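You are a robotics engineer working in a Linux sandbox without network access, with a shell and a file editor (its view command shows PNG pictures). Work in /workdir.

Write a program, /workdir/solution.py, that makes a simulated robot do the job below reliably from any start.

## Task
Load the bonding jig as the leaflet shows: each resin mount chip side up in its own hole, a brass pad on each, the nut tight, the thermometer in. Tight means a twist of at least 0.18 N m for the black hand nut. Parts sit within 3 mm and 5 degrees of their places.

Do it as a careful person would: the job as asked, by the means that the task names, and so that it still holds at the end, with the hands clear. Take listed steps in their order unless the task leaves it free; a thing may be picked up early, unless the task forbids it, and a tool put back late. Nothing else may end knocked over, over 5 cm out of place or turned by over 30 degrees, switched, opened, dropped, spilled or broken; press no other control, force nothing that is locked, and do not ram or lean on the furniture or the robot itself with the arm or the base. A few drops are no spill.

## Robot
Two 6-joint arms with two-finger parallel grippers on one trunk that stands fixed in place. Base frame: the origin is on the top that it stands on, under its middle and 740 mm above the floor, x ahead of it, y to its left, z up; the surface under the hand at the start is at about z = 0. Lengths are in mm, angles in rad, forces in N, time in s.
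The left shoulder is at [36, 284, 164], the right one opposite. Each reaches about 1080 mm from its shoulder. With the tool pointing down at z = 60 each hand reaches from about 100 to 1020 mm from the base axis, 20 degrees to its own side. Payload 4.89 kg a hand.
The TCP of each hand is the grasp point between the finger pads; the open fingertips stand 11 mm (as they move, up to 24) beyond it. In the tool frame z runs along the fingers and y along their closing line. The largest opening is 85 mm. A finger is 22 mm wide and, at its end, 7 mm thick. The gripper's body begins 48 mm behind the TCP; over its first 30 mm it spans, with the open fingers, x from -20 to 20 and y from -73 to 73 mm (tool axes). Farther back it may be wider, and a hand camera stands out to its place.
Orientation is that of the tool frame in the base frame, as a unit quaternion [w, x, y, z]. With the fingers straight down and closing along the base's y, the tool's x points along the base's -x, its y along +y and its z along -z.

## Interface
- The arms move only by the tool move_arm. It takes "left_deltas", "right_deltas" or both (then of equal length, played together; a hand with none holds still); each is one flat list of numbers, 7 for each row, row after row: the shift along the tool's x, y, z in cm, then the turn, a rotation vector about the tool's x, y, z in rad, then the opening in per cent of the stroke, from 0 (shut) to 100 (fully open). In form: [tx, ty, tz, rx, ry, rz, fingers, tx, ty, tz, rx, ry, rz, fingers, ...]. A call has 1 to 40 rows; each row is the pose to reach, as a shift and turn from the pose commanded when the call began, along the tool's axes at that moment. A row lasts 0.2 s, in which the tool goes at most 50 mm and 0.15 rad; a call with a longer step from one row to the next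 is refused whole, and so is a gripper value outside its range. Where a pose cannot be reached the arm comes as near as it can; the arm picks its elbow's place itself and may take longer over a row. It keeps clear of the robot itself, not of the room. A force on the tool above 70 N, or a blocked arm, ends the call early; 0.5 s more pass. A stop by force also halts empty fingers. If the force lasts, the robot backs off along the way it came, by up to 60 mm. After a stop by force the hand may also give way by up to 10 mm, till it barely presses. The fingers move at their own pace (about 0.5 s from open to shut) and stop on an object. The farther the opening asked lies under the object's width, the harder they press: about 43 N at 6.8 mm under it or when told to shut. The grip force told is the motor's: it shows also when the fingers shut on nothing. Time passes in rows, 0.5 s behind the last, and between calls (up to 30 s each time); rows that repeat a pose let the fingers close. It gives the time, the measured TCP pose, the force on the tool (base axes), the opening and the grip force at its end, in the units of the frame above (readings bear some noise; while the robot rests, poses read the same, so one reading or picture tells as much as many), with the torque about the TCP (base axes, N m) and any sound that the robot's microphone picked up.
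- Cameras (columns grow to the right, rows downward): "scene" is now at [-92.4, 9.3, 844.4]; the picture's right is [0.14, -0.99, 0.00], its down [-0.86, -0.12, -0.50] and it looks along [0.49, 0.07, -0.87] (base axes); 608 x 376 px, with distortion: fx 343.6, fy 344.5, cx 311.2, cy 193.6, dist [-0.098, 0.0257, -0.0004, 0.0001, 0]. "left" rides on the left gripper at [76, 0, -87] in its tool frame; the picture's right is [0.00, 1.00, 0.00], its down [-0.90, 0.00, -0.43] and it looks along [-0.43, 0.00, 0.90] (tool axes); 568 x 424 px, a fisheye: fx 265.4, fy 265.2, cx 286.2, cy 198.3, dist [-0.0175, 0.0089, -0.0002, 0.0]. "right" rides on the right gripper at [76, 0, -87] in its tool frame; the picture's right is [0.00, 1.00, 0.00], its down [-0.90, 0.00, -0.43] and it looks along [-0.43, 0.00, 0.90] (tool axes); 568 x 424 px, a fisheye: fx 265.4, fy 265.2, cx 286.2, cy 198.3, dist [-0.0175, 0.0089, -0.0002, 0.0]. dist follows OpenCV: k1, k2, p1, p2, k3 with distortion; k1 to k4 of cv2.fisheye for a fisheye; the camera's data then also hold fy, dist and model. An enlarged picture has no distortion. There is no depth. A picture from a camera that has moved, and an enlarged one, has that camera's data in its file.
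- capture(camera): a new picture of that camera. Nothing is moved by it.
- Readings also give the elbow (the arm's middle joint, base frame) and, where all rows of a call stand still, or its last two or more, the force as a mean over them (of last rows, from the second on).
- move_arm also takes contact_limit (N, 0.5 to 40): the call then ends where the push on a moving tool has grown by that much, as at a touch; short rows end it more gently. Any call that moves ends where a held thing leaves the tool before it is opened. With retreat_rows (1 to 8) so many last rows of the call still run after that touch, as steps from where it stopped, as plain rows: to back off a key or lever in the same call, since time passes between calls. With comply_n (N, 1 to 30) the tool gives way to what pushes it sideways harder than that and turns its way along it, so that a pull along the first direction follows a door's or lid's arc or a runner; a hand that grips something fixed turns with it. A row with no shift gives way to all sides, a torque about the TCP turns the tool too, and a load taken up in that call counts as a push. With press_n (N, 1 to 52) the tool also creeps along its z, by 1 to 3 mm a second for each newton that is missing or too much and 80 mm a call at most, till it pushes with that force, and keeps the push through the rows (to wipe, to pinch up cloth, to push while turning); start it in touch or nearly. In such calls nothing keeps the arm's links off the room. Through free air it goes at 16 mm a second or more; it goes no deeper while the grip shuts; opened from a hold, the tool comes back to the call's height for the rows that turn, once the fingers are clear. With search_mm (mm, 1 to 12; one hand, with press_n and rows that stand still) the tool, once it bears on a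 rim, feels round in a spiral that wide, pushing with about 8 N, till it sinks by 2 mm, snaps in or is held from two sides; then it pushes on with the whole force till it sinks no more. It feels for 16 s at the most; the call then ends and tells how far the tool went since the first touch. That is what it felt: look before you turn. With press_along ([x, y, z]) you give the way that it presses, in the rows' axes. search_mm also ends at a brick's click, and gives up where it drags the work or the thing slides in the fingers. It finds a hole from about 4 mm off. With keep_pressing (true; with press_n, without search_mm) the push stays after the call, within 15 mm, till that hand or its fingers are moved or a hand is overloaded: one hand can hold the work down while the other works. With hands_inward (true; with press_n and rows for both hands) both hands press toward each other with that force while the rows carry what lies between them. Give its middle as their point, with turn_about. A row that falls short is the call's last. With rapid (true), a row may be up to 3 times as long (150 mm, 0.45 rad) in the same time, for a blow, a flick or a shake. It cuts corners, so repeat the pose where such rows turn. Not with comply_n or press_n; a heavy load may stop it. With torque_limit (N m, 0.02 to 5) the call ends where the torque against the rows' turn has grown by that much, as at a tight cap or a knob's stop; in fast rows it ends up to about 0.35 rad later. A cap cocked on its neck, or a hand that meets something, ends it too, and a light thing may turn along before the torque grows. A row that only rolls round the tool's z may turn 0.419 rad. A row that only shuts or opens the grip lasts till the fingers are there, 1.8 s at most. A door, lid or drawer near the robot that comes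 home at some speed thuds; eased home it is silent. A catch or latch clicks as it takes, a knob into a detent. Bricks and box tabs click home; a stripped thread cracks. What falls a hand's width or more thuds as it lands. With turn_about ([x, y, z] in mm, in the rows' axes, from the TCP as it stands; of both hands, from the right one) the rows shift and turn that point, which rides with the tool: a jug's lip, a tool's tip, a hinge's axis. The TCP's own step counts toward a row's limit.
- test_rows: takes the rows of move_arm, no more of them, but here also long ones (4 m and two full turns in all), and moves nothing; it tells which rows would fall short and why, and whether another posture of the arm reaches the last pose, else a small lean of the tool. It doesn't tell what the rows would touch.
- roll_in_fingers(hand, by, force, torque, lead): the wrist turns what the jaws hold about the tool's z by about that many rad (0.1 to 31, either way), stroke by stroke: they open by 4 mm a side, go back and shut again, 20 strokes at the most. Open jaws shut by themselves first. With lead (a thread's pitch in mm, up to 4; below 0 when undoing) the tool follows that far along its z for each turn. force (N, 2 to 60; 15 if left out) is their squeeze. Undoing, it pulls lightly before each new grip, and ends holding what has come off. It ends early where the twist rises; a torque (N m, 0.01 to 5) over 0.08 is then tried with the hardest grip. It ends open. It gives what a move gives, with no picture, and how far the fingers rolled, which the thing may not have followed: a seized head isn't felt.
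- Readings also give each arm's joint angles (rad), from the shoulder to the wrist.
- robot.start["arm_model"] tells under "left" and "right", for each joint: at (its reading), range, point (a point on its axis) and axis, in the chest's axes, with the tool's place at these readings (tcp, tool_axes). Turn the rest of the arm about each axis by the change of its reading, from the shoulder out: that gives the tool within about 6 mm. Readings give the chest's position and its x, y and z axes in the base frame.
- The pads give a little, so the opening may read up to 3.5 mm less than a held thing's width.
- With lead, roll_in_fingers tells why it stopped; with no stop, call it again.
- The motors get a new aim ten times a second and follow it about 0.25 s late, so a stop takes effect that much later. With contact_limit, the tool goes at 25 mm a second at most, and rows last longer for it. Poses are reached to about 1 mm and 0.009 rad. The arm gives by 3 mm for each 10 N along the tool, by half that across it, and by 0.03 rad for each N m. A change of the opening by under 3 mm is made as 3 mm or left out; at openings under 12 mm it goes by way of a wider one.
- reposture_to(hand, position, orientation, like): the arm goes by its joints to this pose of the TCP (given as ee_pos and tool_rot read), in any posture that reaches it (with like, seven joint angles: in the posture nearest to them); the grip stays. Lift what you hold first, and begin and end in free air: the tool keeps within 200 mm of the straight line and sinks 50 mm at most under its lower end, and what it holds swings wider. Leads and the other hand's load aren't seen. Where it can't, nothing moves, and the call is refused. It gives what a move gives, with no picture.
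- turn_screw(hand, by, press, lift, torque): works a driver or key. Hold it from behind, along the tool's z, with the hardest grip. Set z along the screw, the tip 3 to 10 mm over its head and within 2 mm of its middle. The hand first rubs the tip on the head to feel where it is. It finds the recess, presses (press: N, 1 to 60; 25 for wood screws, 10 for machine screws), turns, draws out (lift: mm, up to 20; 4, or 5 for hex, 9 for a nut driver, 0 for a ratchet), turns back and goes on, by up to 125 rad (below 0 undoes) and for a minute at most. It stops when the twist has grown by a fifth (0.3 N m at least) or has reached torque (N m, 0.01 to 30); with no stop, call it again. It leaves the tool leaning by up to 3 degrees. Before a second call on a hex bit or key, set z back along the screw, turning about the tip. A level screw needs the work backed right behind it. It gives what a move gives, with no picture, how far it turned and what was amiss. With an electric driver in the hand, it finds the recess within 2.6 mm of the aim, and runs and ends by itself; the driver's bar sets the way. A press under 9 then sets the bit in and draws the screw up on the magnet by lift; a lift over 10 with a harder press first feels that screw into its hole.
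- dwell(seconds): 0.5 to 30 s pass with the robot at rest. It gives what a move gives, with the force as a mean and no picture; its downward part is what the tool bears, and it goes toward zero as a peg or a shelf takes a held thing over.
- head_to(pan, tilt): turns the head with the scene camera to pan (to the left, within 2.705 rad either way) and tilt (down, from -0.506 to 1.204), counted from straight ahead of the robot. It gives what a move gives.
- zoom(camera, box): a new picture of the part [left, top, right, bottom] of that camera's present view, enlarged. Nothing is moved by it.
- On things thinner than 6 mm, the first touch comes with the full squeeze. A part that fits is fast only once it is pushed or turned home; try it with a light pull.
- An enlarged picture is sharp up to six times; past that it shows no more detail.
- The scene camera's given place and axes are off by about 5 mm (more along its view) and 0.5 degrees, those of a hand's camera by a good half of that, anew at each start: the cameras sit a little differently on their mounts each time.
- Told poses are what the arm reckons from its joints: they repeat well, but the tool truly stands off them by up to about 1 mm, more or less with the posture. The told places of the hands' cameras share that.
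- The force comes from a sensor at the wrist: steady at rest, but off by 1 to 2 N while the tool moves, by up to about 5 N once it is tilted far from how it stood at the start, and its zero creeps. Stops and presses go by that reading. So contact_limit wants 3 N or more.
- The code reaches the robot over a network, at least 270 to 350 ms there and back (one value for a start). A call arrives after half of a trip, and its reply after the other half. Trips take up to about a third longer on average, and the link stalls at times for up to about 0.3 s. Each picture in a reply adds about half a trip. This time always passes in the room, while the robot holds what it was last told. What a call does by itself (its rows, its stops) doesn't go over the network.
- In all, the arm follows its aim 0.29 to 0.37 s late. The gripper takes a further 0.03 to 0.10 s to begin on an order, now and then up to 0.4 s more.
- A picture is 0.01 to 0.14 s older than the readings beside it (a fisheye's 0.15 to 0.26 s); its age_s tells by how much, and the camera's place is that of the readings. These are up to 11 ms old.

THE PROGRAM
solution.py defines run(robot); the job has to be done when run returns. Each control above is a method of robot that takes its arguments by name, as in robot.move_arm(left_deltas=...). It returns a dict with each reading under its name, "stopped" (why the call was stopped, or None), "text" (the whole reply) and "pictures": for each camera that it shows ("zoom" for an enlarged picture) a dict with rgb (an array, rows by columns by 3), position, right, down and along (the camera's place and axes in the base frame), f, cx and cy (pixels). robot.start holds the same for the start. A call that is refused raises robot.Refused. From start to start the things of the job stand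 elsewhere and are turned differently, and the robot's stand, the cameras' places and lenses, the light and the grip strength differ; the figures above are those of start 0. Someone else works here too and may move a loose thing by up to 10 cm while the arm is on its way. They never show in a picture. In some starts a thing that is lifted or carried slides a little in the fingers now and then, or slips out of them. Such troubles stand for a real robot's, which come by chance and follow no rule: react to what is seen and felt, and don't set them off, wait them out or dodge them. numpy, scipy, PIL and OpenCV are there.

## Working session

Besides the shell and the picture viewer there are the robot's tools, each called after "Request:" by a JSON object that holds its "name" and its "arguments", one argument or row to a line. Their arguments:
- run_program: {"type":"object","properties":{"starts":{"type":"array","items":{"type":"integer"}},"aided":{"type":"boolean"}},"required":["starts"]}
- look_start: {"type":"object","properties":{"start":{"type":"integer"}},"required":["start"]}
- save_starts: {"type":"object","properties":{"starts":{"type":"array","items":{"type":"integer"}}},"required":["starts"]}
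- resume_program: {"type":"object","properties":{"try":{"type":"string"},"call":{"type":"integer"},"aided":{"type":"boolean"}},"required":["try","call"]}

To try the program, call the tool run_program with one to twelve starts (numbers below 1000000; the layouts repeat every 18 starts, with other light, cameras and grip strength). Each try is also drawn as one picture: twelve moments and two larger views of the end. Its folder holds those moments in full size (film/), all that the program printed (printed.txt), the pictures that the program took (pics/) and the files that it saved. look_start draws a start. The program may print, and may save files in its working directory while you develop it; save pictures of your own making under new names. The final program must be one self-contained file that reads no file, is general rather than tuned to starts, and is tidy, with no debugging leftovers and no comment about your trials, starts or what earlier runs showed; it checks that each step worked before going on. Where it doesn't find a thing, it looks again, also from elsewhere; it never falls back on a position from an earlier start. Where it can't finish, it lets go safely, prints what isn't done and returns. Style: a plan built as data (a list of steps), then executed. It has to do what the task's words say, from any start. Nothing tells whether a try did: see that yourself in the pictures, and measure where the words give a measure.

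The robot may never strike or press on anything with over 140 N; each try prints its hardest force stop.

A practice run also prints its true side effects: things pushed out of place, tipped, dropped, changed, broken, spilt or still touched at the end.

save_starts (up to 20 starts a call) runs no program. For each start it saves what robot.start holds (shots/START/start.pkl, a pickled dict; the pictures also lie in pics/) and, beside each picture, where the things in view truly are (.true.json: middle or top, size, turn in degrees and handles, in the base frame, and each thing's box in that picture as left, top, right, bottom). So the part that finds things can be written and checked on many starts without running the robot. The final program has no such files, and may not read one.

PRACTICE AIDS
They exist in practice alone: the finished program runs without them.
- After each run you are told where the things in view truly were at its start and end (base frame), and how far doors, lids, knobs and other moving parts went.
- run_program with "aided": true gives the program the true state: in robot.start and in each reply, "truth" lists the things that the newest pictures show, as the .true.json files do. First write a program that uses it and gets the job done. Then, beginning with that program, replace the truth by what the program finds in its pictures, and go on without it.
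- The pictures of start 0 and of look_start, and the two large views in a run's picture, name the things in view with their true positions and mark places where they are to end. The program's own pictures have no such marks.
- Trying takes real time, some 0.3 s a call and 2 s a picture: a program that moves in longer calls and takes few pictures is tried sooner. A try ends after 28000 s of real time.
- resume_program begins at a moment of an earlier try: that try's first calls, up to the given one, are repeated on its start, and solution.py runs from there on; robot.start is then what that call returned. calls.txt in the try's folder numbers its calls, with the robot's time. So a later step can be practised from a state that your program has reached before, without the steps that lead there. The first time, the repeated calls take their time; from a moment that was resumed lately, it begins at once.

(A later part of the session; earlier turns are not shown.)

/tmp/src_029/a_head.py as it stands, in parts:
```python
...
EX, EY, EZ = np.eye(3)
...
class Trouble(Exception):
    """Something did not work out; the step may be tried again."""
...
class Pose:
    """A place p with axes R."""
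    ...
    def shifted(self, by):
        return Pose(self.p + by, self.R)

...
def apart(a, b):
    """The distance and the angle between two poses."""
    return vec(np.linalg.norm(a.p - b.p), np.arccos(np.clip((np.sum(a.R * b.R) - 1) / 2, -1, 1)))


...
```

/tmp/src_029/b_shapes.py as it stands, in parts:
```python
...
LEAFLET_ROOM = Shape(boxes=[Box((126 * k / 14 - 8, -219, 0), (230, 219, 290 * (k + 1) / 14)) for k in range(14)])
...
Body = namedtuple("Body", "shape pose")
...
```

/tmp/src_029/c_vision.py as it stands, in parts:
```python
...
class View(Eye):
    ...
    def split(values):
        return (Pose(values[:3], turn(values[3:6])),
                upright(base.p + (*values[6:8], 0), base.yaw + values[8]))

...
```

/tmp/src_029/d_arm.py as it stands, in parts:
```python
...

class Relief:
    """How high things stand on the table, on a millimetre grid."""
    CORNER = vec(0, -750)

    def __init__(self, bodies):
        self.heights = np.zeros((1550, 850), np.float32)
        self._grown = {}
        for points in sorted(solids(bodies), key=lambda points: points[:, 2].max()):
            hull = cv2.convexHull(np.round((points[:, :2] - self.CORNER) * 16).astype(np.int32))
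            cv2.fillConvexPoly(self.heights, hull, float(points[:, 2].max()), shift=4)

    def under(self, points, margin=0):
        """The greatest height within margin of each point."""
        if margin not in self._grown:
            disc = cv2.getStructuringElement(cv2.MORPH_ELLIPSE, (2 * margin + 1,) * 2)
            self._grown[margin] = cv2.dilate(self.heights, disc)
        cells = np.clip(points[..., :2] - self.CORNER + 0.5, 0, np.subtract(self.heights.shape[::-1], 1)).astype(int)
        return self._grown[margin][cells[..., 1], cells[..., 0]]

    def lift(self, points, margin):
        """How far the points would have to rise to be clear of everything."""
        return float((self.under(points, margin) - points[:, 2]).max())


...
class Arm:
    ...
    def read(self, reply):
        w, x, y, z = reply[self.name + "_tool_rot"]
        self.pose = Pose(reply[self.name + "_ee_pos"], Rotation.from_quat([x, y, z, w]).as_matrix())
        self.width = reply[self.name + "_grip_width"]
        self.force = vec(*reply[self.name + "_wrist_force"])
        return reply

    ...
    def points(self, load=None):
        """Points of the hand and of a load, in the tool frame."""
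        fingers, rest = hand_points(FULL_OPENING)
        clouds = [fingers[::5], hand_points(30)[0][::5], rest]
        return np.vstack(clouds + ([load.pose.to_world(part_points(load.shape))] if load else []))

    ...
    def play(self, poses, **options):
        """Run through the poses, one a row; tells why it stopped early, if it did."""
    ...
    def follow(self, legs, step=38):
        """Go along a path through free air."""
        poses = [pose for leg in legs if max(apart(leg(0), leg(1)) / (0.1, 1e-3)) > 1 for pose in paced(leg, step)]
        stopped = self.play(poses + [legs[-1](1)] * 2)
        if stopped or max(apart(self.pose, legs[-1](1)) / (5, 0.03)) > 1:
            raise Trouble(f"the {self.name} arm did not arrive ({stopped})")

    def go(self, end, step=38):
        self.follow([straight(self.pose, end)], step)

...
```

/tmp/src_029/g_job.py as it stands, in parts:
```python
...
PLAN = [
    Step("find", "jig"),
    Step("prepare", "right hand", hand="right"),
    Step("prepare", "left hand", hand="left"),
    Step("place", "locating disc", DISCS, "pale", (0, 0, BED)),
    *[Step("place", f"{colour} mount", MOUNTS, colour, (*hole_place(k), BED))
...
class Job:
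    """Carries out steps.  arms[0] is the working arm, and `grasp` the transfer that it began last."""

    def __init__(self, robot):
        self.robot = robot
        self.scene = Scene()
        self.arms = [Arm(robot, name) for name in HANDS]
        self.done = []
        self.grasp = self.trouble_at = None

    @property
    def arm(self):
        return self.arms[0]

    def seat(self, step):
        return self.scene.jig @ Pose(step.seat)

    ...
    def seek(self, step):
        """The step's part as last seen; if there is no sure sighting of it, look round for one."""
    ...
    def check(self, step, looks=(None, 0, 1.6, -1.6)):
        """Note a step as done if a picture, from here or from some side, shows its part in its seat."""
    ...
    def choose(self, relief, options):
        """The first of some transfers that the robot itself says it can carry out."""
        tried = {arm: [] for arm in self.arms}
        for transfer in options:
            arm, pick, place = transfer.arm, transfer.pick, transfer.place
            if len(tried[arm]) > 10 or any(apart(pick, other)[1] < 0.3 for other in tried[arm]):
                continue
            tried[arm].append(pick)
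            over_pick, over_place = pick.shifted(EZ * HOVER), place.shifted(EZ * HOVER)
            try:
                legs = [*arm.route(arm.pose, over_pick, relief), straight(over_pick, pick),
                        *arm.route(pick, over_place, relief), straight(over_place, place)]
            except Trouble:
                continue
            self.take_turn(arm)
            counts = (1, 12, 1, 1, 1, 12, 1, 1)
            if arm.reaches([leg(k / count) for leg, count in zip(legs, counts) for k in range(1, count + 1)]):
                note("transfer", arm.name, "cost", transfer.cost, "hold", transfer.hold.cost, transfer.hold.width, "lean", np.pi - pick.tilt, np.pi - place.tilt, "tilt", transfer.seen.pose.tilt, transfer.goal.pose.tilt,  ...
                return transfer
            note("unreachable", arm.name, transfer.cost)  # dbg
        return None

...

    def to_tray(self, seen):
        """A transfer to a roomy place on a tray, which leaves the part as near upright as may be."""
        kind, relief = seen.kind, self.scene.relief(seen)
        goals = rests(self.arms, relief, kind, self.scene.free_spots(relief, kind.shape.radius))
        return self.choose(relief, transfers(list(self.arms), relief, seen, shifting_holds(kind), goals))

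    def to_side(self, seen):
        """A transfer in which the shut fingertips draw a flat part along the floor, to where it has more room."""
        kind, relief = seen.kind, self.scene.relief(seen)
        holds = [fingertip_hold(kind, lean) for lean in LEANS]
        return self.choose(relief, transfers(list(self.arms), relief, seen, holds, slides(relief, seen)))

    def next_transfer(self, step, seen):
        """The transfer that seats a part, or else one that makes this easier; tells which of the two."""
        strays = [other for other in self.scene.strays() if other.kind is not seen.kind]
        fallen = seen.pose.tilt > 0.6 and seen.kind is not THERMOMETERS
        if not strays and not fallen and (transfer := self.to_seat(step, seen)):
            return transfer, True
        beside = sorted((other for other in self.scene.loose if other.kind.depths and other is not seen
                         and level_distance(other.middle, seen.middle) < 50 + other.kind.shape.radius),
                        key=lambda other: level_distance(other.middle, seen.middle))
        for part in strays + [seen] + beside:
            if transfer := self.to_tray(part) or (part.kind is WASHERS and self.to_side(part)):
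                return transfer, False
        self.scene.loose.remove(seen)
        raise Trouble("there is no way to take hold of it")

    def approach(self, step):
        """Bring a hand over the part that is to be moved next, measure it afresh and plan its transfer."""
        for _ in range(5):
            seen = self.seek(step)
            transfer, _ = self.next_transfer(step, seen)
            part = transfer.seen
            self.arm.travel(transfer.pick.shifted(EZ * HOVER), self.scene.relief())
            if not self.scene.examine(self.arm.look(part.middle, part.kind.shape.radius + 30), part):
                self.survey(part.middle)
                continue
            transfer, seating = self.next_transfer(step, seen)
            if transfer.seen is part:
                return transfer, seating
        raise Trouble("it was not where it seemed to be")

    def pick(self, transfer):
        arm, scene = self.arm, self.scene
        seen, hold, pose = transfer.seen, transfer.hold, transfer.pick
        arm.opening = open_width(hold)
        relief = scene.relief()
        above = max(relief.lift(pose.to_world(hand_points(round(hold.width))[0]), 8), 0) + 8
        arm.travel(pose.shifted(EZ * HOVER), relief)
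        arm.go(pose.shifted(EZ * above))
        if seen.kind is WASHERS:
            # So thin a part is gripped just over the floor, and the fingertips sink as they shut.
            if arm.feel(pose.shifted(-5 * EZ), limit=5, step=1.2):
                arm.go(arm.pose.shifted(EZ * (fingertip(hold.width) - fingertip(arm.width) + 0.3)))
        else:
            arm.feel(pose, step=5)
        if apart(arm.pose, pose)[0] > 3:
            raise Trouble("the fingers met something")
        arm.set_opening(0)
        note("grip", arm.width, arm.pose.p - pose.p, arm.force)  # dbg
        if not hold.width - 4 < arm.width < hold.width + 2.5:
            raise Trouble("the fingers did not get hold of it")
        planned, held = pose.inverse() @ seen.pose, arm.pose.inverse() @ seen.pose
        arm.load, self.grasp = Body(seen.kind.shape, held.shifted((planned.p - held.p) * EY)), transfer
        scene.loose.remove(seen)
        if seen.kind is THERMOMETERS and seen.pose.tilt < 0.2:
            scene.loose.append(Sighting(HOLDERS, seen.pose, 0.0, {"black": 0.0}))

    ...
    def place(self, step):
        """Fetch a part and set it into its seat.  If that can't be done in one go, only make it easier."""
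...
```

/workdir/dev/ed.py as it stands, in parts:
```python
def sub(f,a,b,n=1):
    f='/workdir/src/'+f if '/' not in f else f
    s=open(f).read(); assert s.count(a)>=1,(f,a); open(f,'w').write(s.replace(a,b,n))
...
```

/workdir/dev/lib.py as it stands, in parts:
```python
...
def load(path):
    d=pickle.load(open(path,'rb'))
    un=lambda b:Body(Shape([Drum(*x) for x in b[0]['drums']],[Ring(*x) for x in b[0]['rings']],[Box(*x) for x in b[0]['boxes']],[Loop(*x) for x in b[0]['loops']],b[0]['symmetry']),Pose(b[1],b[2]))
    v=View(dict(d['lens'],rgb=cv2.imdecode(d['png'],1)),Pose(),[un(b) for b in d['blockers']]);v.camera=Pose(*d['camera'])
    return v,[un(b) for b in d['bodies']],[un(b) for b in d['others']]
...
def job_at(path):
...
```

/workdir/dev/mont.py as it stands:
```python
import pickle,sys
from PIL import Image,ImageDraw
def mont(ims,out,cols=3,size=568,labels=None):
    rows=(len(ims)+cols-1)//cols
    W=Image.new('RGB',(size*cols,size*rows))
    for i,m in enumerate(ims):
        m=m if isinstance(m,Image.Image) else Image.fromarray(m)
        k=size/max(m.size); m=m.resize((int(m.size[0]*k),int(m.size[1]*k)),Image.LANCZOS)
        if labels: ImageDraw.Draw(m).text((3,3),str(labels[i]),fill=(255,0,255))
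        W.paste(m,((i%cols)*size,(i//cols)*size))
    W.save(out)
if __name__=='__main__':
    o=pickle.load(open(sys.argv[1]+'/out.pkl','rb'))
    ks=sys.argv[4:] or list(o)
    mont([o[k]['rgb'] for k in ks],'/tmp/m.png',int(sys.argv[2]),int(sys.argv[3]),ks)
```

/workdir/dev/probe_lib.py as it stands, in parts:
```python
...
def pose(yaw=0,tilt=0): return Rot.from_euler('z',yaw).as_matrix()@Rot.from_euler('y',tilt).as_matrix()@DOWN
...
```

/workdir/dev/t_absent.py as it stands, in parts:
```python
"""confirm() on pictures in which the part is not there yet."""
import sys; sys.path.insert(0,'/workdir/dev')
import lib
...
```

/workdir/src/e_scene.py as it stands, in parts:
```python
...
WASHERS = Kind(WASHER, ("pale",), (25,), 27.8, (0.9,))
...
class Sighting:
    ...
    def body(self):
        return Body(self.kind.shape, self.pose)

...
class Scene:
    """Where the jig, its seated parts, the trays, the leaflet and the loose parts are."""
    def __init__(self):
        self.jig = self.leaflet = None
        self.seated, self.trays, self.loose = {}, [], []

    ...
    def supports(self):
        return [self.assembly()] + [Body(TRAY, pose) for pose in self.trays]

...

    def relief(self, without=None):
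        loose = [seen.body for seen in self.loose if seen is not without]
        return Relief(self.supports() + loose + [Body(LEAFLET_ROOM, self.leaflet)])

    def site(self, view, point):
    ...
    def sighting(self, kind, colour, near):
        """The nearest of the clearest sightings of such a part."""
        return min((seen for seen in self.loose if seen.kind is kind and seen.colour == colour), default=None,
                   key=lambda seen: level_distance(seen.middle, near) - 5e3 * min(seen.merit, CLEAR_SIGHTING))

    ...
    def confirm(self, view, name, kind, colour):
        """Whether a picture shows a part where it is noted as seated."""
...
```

```bash
cd /workdir; cat src/b_shapes.py
```

```text
# ---------------------------------------------------------------------------------------------
# The kit.  A shape's origin is the middle of its underside, and its z axis points up.

Drum = namedtuple("Drum", "r lo hi chamfer x y drawn", defaults=(0.0, 0.0, 0.0, True))
Ring = namedtuple("Ring", "r z x y", defaults=(0.0, 0.0))
Box = namedtuple("Box", "lo hi")
Loop = namedtuple("Loop", "corners")

BASE_TOP = 20.0
BED = 21.0
POST_TOP = 116.0
PIN_AT = (-59.0, 0.0)
PIN_TOP = 41.0
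WELL_AT = (68.0, -68.0)
WELL_TOP = 48.7
HOLE_CIRCLE = 48.0
HOLES = np.radians([210, 150, 90, 30, 330, 270])
TRAY_FLOOR = 8.0
TRAY_RIM = 11.0
THREAD_PITCH = 1.25
ROUND = 24


def hole_place(number):
    return HOLE_CIRCLE * heading(HOLES[number])[:2]


def rectangle(half_x, half_y, z):
    return Loop([(-half_x, -half_y, z), (half_x, -half_y, z), (half_x, half_y, z), (-half_x, half_y, z)])


def polygon(r, sides, z):
    return Loop([r * heading(2 * np.pi * (k + 0.5) / sides) + EZ * z for k in range(sides)])


@dataclass(eq=False)
class Shape:
    """Solids and the further edges that show on them; it looks the same `symmetry` times a turn."""
    drums: list = field(default_factory=list)
    rings: list = field(default_factory=list)
    boxes: list = field(default_factory=list)
    loops: list = field(default_factory=list)
    symmetry: int = ROUND

    @cached_property
    def height(self):
        return max([d.hi for d in self.drums] + [b.hi[2] for b in self.boxes]
                   + [corner[2] for loop in self.loops for corner in loop.corners])

    @cached_property
    def radius(self):
        return max([np.hypot(d.x, d.y) + d.r for d in self.drums]
                   + [np.hypot(*corner[:2]) for loop in self.loops for corner in loop.corners])


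BASE = Shape(
    drums=[Drum(4, BASE_TOP, POST_TOP, 1.2), Drum(3, BASE_TOP, PIN_TOP, 1.5, *PIN_AT),
           Drum(8.8, BASE_TOP, WELL_TOP, 0.3, *WELL_AT)],
    rings=[Ring(3, WELL_TOP, *WELL_AT)],
    boxes=[Box((-84.8, -84.8, 0), (84.8, 84.8, BASE_TOP))],
    loops=[rectangle(84.8, 84.8, BASE_TOP), rectangle(84.8, 84.8, 0)], symmetry=1)
TRAY = Shape(
    boxes=[Box((-150, -135, 0), (150, 135, TRAY_FLOOR)),
           *[Box((x, -135, 0), (x + 3.3, 135, TRAY_RIM)) for x in (-150, 146.7)],
           *[Box((-150, y, 0), (150, y + 3.3, TRAY_RIM)) for y in (-135, 131.7)]],
    loops=[rectangle(150, 135, TRAY_RIM), rectangle(146.7, 131.7, TRAY_RIM), rectangle(150, 135, 0)], symmetry=2)
LEAFLET = Shape(loops=[Loop([(0, -207, 0), (0, 207, 0), (126, 207, 281), (126, -207, 281)])], symmetry=1)
LEAFLET_ROOM = Shape(boxes=[Box((126 * k / 14 - 8, -219, 0), (230, 219, 290 * (k + 1) / 14)) for k in range(14)])
HOLDER = Shape(drums=[Drum(8, 0, 29)], rings=[Ring(3.2, 29)])
DISC = Shape(
    drums=[Drum(69, 0, 9.2), Drum(12.9, 9.2, 26)],
    rings=[Ring(15.5, 9.2, *hole_place(k)) for k in range(6)] + [Ring(3.7, 9.2, *PIN_AT), Ring(4.6, 26)], symmetry=1)
MOUNT = Shape(drums=[Drum(15, 0, 20, 0.8)])
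PAD = Shape(drums=[Drum(18.3, 0, 12.8, 0.4), Drum(7, 12.8, 29, 1.8)], rings=[Ring(15.5, 0)])
PLATE = Shape(
    drums=[Drum(62, 0, 8), Drum(15, 8, 22)],
    rings=[Ring(8.75, 8, *hole_place(k)) for k in range(6)] + [Ring(4.9, 22)], symmetry=6)
SLEEVE = Shape(drums=[Drum(12, 0, 16)], rings=[Ring(4.7, 0), Ring(4.7, 16)])
WASHER = Shape(drums=[Drum(13.8, 0, 5)], rings=[Ring(5.2, 0), Ring(5.2, 5)])
NUT = Shape(drums=[Drum(13, 0, 5), Drum(18.35, 5, 16, drawn=False)], rings=[Ring(4.3, 0), Ring(4.3, 16)],
            loops=[polygon(19, 12, 16), polygon(19, 12, 5)], symmetry=12)
THERMOMETER = Shape(drums=[Drum(2.6, 0, 27.3), Drum(13.5, 27.3, 39.3, 0.8), Drum(12.05, 38.4, 39.4)])


def fingertip(width):
    """How far the fingertips stand beyond the TCP at an opening."""
    return 24.3 - 57.15 * (1 - np.sqrt(1 - ((width / 2 - 5.5) / 57.15) ** 2))


@lru_cache(maxsize=None)
def gripper(width):
    """The hand at an opening, as boxes in the tool frame; the first four are the fingers."""
    tip, inner = fingertip(width), width / 2
    halves = [((-11, inner, tip - 38), (11, inner + 7, tip)),
              ((-7.5, inner + 7, tip - 42), (7.5, inner + 13.5, tip - 6)),
              ((-14, inner - 1, tip - 60), (14, inner + 32, tip - 38))]
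    boxes = []
    for lo, hi in halves:
        boxes += [Box(lo, hi), Box((lo[0], -hi[1], lo[2]), (hi[0], -lo[1], hi[2]))]
    links = max(68, inner + 34)
    boxes += [Box((-20, 12, -95), (20, links, tip - 60)), Box((-20, -links, -95), (20, -12, tip - 60)),
              Box((-20, -42, -100), (20, 42, -48)), Box((-38, -38, -200), (38, 38, -97)),
              Box((-57, -22, -124), (-30, 22, -83)), Box((38, -17, -130), (97, 17, -83)),
              Box((-60, -60, -300), (60, 60, -185))]
    return Shape(boxes=boxes)


Body = namedtuple("Body", "shape pose")


def middle_of(body):
    return body.pose.to_world(EZ * body.shape.height / 2)


def flipped(body):
    """The pose in which a body takes up the same room the other way up."""
    return body.pose @ Pose(EZ * body.shape.height, turn(EY * np.pi))


def joined(bodies):
    """Upright bodies as one shape."""
    whole = Shape(symmetry=1)
    for shape, pose in bodies:
        for drum in shape.drums:
            x, y, z = pose.to_world(vec(drum.x, drum.y, 0))
            whole.drums.append(drum._replace(x=x, y=y, lo=drum.lo + z, hi=drum.hi + z))
        for ring in shape.rings:
            x, y, z = pose.to_world(vec(ring.x, ring.y, ring.z))
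            whole.rings.append(Ring(ring.r, z, x, y))
        whole.boxes += [Box(lo + pose.p, hi + pose.p) for lo, hi in shape.boxes]
        whole.loops += [Loop(pose.to_world(np.array(loop.corners))) for loop in shape.loops]
    return whole


def box_points(box, spacing):
    ticks = [np.linspace(lo, hi, int(np.ceil((hi - lo) / spacing)) + 1) for lo, hi in zip(*box)]
    return np.stack(np.meshgrid(*ticks), -1).reshape(-1, 3)


def drum_points(drum, spacing):
    """Points on both faces of a drum."""
    return np.array([(drum.x + r * np.cos(a), drum.y + r * np.sin(a), z) for z in (drum.lo, drum.hi)
                     for r in np.arange(drum.r, 0, -spacing)
                     for a in np.linspace(0, 2 * np.pi, max(24, int(6 * r / spacing)), endpoint=False)])


def solids(bodies):
    """The corner points of each convex piece of some bodies."""
    return [pose.to_world(points) for shape, pose in bodies for points in
            [drum_points(drum, drum.r) for drum in shape.drums] + [box_points(box, 1e3) for box in shape.boxes]]


@lru_cache(maxsize=None)
def part_points(shape):
    return np.vstack([drum_points(drum, 7) for drum in shape.drums])


@lru_cache(maxsize=None)
def hand_points(width):
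    """Points all through the fingers, and through the rest of the hand."""
    boxes = gripper(width).boxes
    return np.vstack([box_points(b, 3.7) for b in boxes[:4]]), np.vstack([box_points(b, 14) for b in boxes[4:]])


def within(body, points):
    """Which points lie in or on a part."""
    x, y, z = body.pose.to_local(points).T
    return np.any([(np.hypot(x, y) < drum.r) & (z > drum.lo - 3) & (z < drum.hi + 3) for drum in body.shape.drums], 0)


def edges_of(shape, eye, spacing):
    """Points on a shape's edges and outlines as seen from eye (its own frame), with their tangents."""
    points, tangents = [np.zeros((0, 3))], [np.zeros((0, 3))]

    def add_circle(r, z, x, y):
        a = np.linspace(0, 2 * np.pi, int(np.clip(2 * np.pi * r / spacing, 16, 160)), endpoint=False)
        points.append(np.c_[x + r * np.cos(a), y + r * np.sin(a), np.full(len(a), z)])
        tangents.append(np.c_[-np.sin(a), np.cos(a), 0 * a])

    def add_line(a, b):
        count = int(np.clip(np.linalg.norm(b - a) / spacing, 2, 60))
        points.append(a + (b - a) * ((np.arange(count) + 0.5) / count)[:, None])
        tangents.append(np.tile(unit(b - a), (count, 1)))

    for r, lo, hi, chamfer, x, y, _ in (drum for drum in shape.drums if drum.drawn):
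        add_circle(r, lo, x, y)
        add_circle(r, hi - chamfer, x, y)
        if chamfer > 0.6:
            add_circle(r - chamfer, hi, x, y)
        distance = np.hypot(eye[0] - x, eye[1] - y)
        if distance > r:
            for side in (-1, 1):
                at = vec(x, y, 0) + r * heading(np.arctan2(eye[1] - y, eye[0] - x) + side * np.arccos(r / distance))
                add_line(at + EZ * lo, at + EZ * (hi - chamfer))
    for ring in shape.rings:
        add_circle(*ring)
    for loop in shape.loops:
        corners = np.array(loop.corners, float)
        for a, b in zip(corners, np.roll(corners, -1, 0)):
            add_line(a, b)
    return np.vstack(points), np.vstack(tangents)


def hidden_by(body, points, eye, grow):
    """Which points a body, grown by that much, hides from the eye."""
    start = body.pose.to_local(points)
    way = body.pose.to_local(eye) - start
    way[np.abs(way) < 1e-9] = 1e-9
    hidden = np.zeros(len(points), bool)
    for r, lo, hi, chamfer, x, y, _ in body.shape.drums:
        across = start[:, :2] - (x, y)
        a, b = (way[:, :2] ** 2).sum(1), (across * way[:, :2]).sum(1)
        for radius, top in {(r, hi - chamfer), (r - chamfer, hi)}:
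            square = b * b - a * ((across ** 2).sum(1) - (radius + grow) ** 2)
            root = np.sqrt(np.maximum(square, 0))
            t0, t1 = (lo - grow - start[:, 2]) / way[:, 2], (top + grow - start[:, 2]) / way[:, 2]
            enter = np.maximum(np.maximum((-b - root) / a, np.minimum(t0, t1)), 0)
            leave = np.minimum(np.minimum((-b + root) / a, np.maximum(t0, t1)), 0.8)
            hidden |= (square > 0) & (enter < leave)
    for lo, hi in body.shape.boxes:
        t0, t1 = (np.subtract(lo, grow) - start) / way, (np.add(hi, grow) - start) / way
        hidden |= np.maximum(np.minimum(t0, t1).max(1), 0) < np.minimum(np.maximum(t0, t1).min(1), 0.8)
    return hidden
```

```bash
cd /workdir; cat > /tmp/e.py <<'EOF'
import sys; sys.path.insert(0,'/workdir/dev')
from ed import *
sub('d_arm.py','''    def __init__(self, bodies):
        self.heights = np.zeros((1550, 850), np.float32)
        self._grown = {}
''','''    def __init__(self, bodies, doubt=0):
        """`doubt` is taken off round the edge of every body."""
        self.heights = np.zeros((1550, 850), np.float32)
        self._grown = {}
''')
sub('d_arm.py','''float(points[:, 2].max()), shift=4)
''','''float(points[:, 2].max()), shift=4)
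        self.heights = cv2.erode(self.heights, round_patch(doubt))
''')
sub('d_arm.py','''            disc = cv2.getStructuringElement(cv2.MORPH_ELLIPSE, (2 * margin + 1,) * 2)
            self._grown[margin] = cv2.dilate(self.heights, disc)
''','''            self._grown[margin] = cv2.dilate(self.heights, round_patch(margin))
''')
sub('d_arm.py','''class Relief:''','''def round_patch(radius):
    return cv2.getStructuringElement(cv2.MORPH_ELLIPSE, (2 * radius + 1,) * 2)


class Relief:''')
sub('d_arm.py','''        stopped = self.play(poses + [legs[-1](1)] * 2)
        if stopped or max(apart(self.pose, legs[-1](1)) / (5, 0.03)) > 1:
''','''        start, end = self.pose, legs[-1](1)
        stopped = self.play(poses + [end] * 2)
        if stopped or max(apart(self.pose, end) / (5 + 0.012 * apart(start, end)[0], 0.03)) > 1:
''')
sub('e_scene.py','''    def relief(self, without=None):
        loose = [seen.body for seen in self.loose if seen is not without]
        return Relief(self.supports() + loose + [Body(LEAFLET_ROOM, self.leaflet)])
''','''    def relief(self, without=None, doubt=0):
        loose = [seen.body for seen in self.loose if seen is not without]
        return Relief(self.supports() + loose + [Body(LEAFLET_ROOM, self.leaflet)], doubt)
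''')
sub('g_job.py','''    def to_tray(self, seen):
        """A transfer to a roomy place on a tray, which leaves the part as near upright as may be."""
        kind, relief = seen.kind, self.scene.relief(seen)
''','''    def to_tray(self, seen, doubt):
        """A transfer to a roomy place on a tray, which leaves the part as near upright as may be."""
        kind, relief = seen.kind, self.scene.relief(seen, doubt)
''')
sub('g_job.py','''    def to_side(self, seen):
        """A transfer in which the shut fingertips draw a flat part along the floor, to where it has more room."""
        kind, relief = seen.kind, self.scene.relief(seen)
''','''    def to_side(self, seen, doubt):
        """A transfer in which the shut fingertips draw a flat part along the floor, to where it has more room."""
        kind, relief = seen.kind, self.scene.relief(seen, doubt)
''')
sub('g_job.py','''        for part in strays + [seen] + beside:
            if transfer := self.to_tray(part) or (part.kind is WASHERS and self.to_side(part)):
                return transfer, False
''','''        # If nothing fits, things may stand a little farther off than they seem: the fingers feel their way in.
        for doubt in (0, 3):
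            for part in strays + [seen] + beside:
                if transfer := self.to_tray(part, doubt) or (part.kind is WASHERS and self.to_side(part, doubt)):
                    return transfer, False
''')
sub('g_job.py','''    """Carries out steps.  arms[0] is the working arm, and `grasp` the transfer that it began last."""
''','''    """Carries out steps.

    arms[0] is the working arm, and `grasp` the transfer that it began last.  `misses` are the poses
    in which a hand failed to pick a part up.
    """
''')
sub('g_job.py','''        self.done = []
        self.grasp''','''        self.done, self.misses = [], []
        self.grasp''')
sub('g_job.py','''            if len(tried[arm]) > 10 or any(apart(pick, other)[1] < 0.3 for other in tried[arm]):
                continue
''','''            missed = sum(max(apart(pick, other) / (8, 0.2)) < 1 for other in self.misses)
            if missed > 1 or len(tried[arm]) > 10 or any(apart(pick, other)[1] < 0.3 for other in tried[arm]):
                continue
''')
sub('g_job.py','''        arm.go(pose.shifted(EZ * above))
''','''        arm.go(pose.shifted(EZ * above))
        self.misses.append(pose)
''')
sub('g_job.py','''            raise Trouble("the fingers did not get hold of it")
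''','''            raise Trouble("the fingers did not get hold of it")
        self.misses.pop()
''')
sub('g_job.py','''        seen = self.seek(step)
        if max(apart(seen.pose''','''        unseen = not self.scene.sighting(step.kind, step.colour, self.scene.jig.p)
        if unseen and not any(step.seat[:2]) and self.check(step, (0, 1.6)):
            return  # It slipped out of the fingers and down the post.
        seen = self.seek(step)
        if max(apart(seen.pose''')
EOF
python /tmp/e.py; cat dev/t_absent.py; cat > /tmp/c7.py <<'EOF'
import sys,time; sys.path.insert(0,'/workdir/dev')
import lib
from lib import *
job=job_at('/workdir/runs/029_start32/state/18_719.pkl'); sc=job.scene
v,b,o=load('/workdir/runs/029_start32/dbg/349_survey.pkl')
seen=sc.sighting(WASHERS,'pale',sc.jig.p); seen.pose=b[[x.shape.height for x in b].index(5)].pose
sc.trays=[x.pose for x in b if x.shape.height==11]
lib.note=lambda *a: print(*a)
step=[s for s in PLAN if s.kind is WASHERS][0]
t=time.time()
tr,seating=job.next_transfer(step,seen); print(seating,tr.cost,tr.hold.width,tr.pick.p,tr.pick.axis,tr.pick.R[:,1],tr.place.p,time.time()-t)
for k in range(6):
    job.misses+= [tr.pick]*2
    try:
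        tr,seating=job.next_transfer(step,seen); print(seating,tr.cost,tr.hold.width,tr.pick.p,tr.pick.axis,tr.pick.R[:,1],tr.place.p,time.time()-t)
    except Trouble as e: print(e); break
EOF
python /tmp/c7.py
```

```text
"""confirm() on pictures in which the part is not there yet."""
import sys; sys.path.insert(0,'/workdir/dev')
import lib
from lib import *
res={}
for run in sorted(glob.glob('/workdir/runs/02[78]_*')):
    L=open(run+'/log.txt').read().splitlines(); pics={}; step=None
    for l in L:
        if ' == ' in l: step=l.split('== ')[1]
        if '_confirm' in l: pics.setdefault(step,l.split()[-1])
    steps={str(s):s for s in PLAN}
    for before,after in [('locating disc','blue mount'),('red mount','pad on the red mount'),('pressure plate','buffer sleeve'),('buffer sleeve','washer'),('washer','hand nut')]:
        v,b,o=load(f"{run}/{pics['place the '+before]}.pkl"); a=steps['place the '+after]
        sc=Scene(); sc.jig=o[0].pose
        sc.seated={s.part:Body(s.kind.shape,Pose(s.seat)) for s in PLAN[3:PLAN.index(steps['place the '+before])+1]}
        sc.seated[a.part]=Body(a.kind.shape,Pose(a.seat))
        msg=[]; lib.note=lambda *x: msg.append(x)
        ok=sc.confirm(v,a.part,a.kind,a.colour)
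        res.setdefault(after,[]).append('%s%.2f'%('!' if ok else '',msg[0][3]))
for k,v in res.items(): print(k,*v)
transfer right cost 1.0015363634424417 hold 0 27.8 lean 0.0 0.0 tilt 0.0 0.0 [240. -66.   8.]
False 1.0015363634424417 27.8 [401.25  19.82  24.58] [-0.  0. -1.] [-1.  0.  0.] [240.23 -65.99  32.58] 1.1085970401763916
transfer right cost 1.2180439895988107 hold 0 27.8 lean 0.0 0.0 tilt 0.0 0.0 [240. -66.   8.]
False 1.2180439895988107 27.8 [401.25  19.82  24.58] [-0.  0. -1.] [ 1. -0. -0.] [240.23 -65.99  32.58] 2.2061281204223633
transfer right cost 6.086162275910859 hold 0 0 lean 0.0 0.0 tilt 0.0 0.0 [376.  20.   0.]
False 6.086162275910859 0 [401.25  19.82  29.03] [-0.  0. -1.] [-0.97 -0.26 -0.  ] [376.25  19.82  29.03] 4.177186727523804
transfer left cost 6.188470396669841 hold 0 0 lean 0.0 0.0 tilt 0.0 0.0 [376.  20.   0.]
False 6.188470396669841 0 [401.25  19.82  29.03] [-0.  0. -1.] [0.97 0.26 0.  ] [376.25  19.82  29.03] 6.216302394866943
transfer right cost 8.035464155298948 hold 0 0 lean 0.8000000000045073 0.8000000000045073 tilt 0.0 0.0 [376.  20.   0.]
False 8.035464155298948 0 [401.22  10.25  29.64] [ 0.    0.72 -0.7 ] [-1.  0.  0.] [376.22  10.25  29.64] 8.35286259651184
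transfer left cost 8.206475001512063 hold 0 0 lean 0.8000000000045073 0.8000000000045073 tilt 0.0 0.0 [376.  20.   0.]
False 8.206475001512063 0 [401.22  10.25  29.64] [ 0.    0.72 -0.7 ] [ 1. -0. -0.] [376.22  10.25  29.64] 10.579745054244995
transfer right cost 8.414009360595829 hold 0 0 lean 0.8000000000041281 0.8000000000045073 tilt 0.0 0.0 [376.  20.   0.]
False 8.414009360595829 0 [398.74  10.58  29.64] [ 0.19  0.69 -0.7 ] [-0.97  0.26  0.  ] [376.22  10.25  29.64] 12.734489679336548
```

```bash
cd /workdir; cat > /tmp/c8.py <<'EOF'
import sys; sys.path.insert(0,'/workdir/dev')
import lib
from lib import *
res={}
for run in sorted(glob.glob('/workdir/runs/02[78]_*')):
    L=open(run+'/log.txt').read().splitlines(); pics={}; step=None
    for l in L:
        if ' == ' in l: step=l.split('== ')[1]
        if l.split() and l.split()[-1].endswith('_jig'): pics.setdefault(step,l.split()[-1])
    steps={str(s):s for s in PLAN}
    for after in ['locating disc','pressure plate','buffer sleeve','washer','hand nut']:
        v,b,o=load(f"{run}/{pics['place the '+after]}.pkl"); a=steps['place the '+after]
        sc=Scene(); sc.jig=b[0].pose
        sc.seated={s.part:Body(s.kind.shape,Pose(s.seat)) for s in PLAN[3:PLAN.index(a)+1]}
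        msg=[]; lib.note=lambda *x: msg.append(x)
        ok=sc.confirm(v,a.part,a.kind,a.colour)
        res.setdefault(after,[]).append('%s%.2f'%('!' if ok else '',msg[0][3]))
for k,v in res.items(): print(k,*v)
EOF
python /tmp/c8.py
```

```text
locating disc 0.07 0.06 0.08 0.07 0.07 0.07 0.08 0.07 0.05 0.06
pressure plate 0.28 0.27 0.27 0.23 0.32 0.24 0.27 0.28 0.32 0.32
buffer sleeve 0.36 0.20 0.21 0.28 0.25 0.26 0.28 0.21 0.23 0.24
washer 0.30 0.27 !0.41 0.30 0.30 0.25 0.26 0.32 0.34 0.25
hand nut !0.36 0.26 !0.35 0.26 0.26 0.32 0.27 0.24 0.30 0.31
```

```bash
cd /workdir; cat > /tmp/c9.py <<'EOF'
import glob,re
res={}
for run in sorted(glob.glob('/workdir/runs/02[1278]_*')):
    step=None
    for l in open(run+'/log.txt').read().splitlines():
        if ' == ' in l: step=l.split('== ')[1]
        if ' confirm ' in l:
            t=l.split(); k=step.split()[2] if 'pad' in step else step.split()[0]+' '+step.split()[-1]
            res.setdefault(k,[]).append(float(t[-2]))
for k,v in res.items(): print(k,len(v),sorted(v)[:12])
EOF
python /tmp/c9.py; grep -m3 ' confirm ' runs/027_start28/log.txt; python dev/t_absent.py
```

```text
place disc 18 [0.836, 0.837, 0.86, 0.877, 0.883, 0.886, 0.889, 0.894, 0.896, 0.896, 0.897, 0.897]
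place mount 114 [0.683, 0.693, 0.721, 0.722, 0.724, 0.724, 0.731, 0.74, 0.745, 0.751, 0.756, 0.757]
pad 110 [0.811, 0.814, 0.816, 0.818, 0.818, 0.82, 0.821, 0.822, 0.822, 0.823, 0.823, 0.826]
place plate 18 [0.764, 0.772, 0.777, 0.782, 0.792, 0.793, 0.799, 0.802, 0.803, 0.809, 0.813, 0.818]
place sleeve 18 [0.866, 0.877, 0.882, 0.885, 0.887, 0.887, 0.888, 0.889, 0.892, 0.894, 0.897, 0.897]
place washer 18 [0.8, 0.827, 0.833, 0.838, 0.85, 0.857, 0.864, 0.876, 0.877, 0.878, 0.883, 0.888]
place nut 18 [0.831, 0.831, 0.835, 0.855, 0.855, 0.857, 0.861, 0.863, 0.865, 0.869, 0.871, 0.873]
tighten nut 18 [0.826, 0.828, 0.834, 0.837, 0.838, 0.841, 0.843, 0.849, 0.859, 0.86, 0.866, 0.867]
place thermometer 18 [0.865, 0.875, 0.888, 0.891, 0.891, 0.906, 0.908, 0.912, 0.919, 0.92, 0.922, 0.923]
  84  211.2  306 confirm [-0.10,0.01,0.75] 0.166 0.886 287
 101  244.6  353 confirm [0.59,-1.30,0.41] 0.545 0.773 215
 118  276.8  401 confirm [-0.31,-0.53,-0.10] 0.117 0.938 214
blue mount 0.74 0.76 0.69 0.76 0.73 0.74 0.73 0.76 0.75 !0.75
pad on the red mount 0.26 0.24 0.32 0.33 0.26 0.25 0.32 0.31 0.21 0.28
buffer sleeve 0.26 0.25 0.22 0.13 0.22 0.17 0.18 0.19 0.37 0.28
washer 0.27 0.19 0.31 0.25 0.17 0.26 0.26 0.26 0.26 0.22
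hand nut 0.24 0.24 0.24 0.26 0.30 0.25 0.21 0.26 0.26 0.22
```

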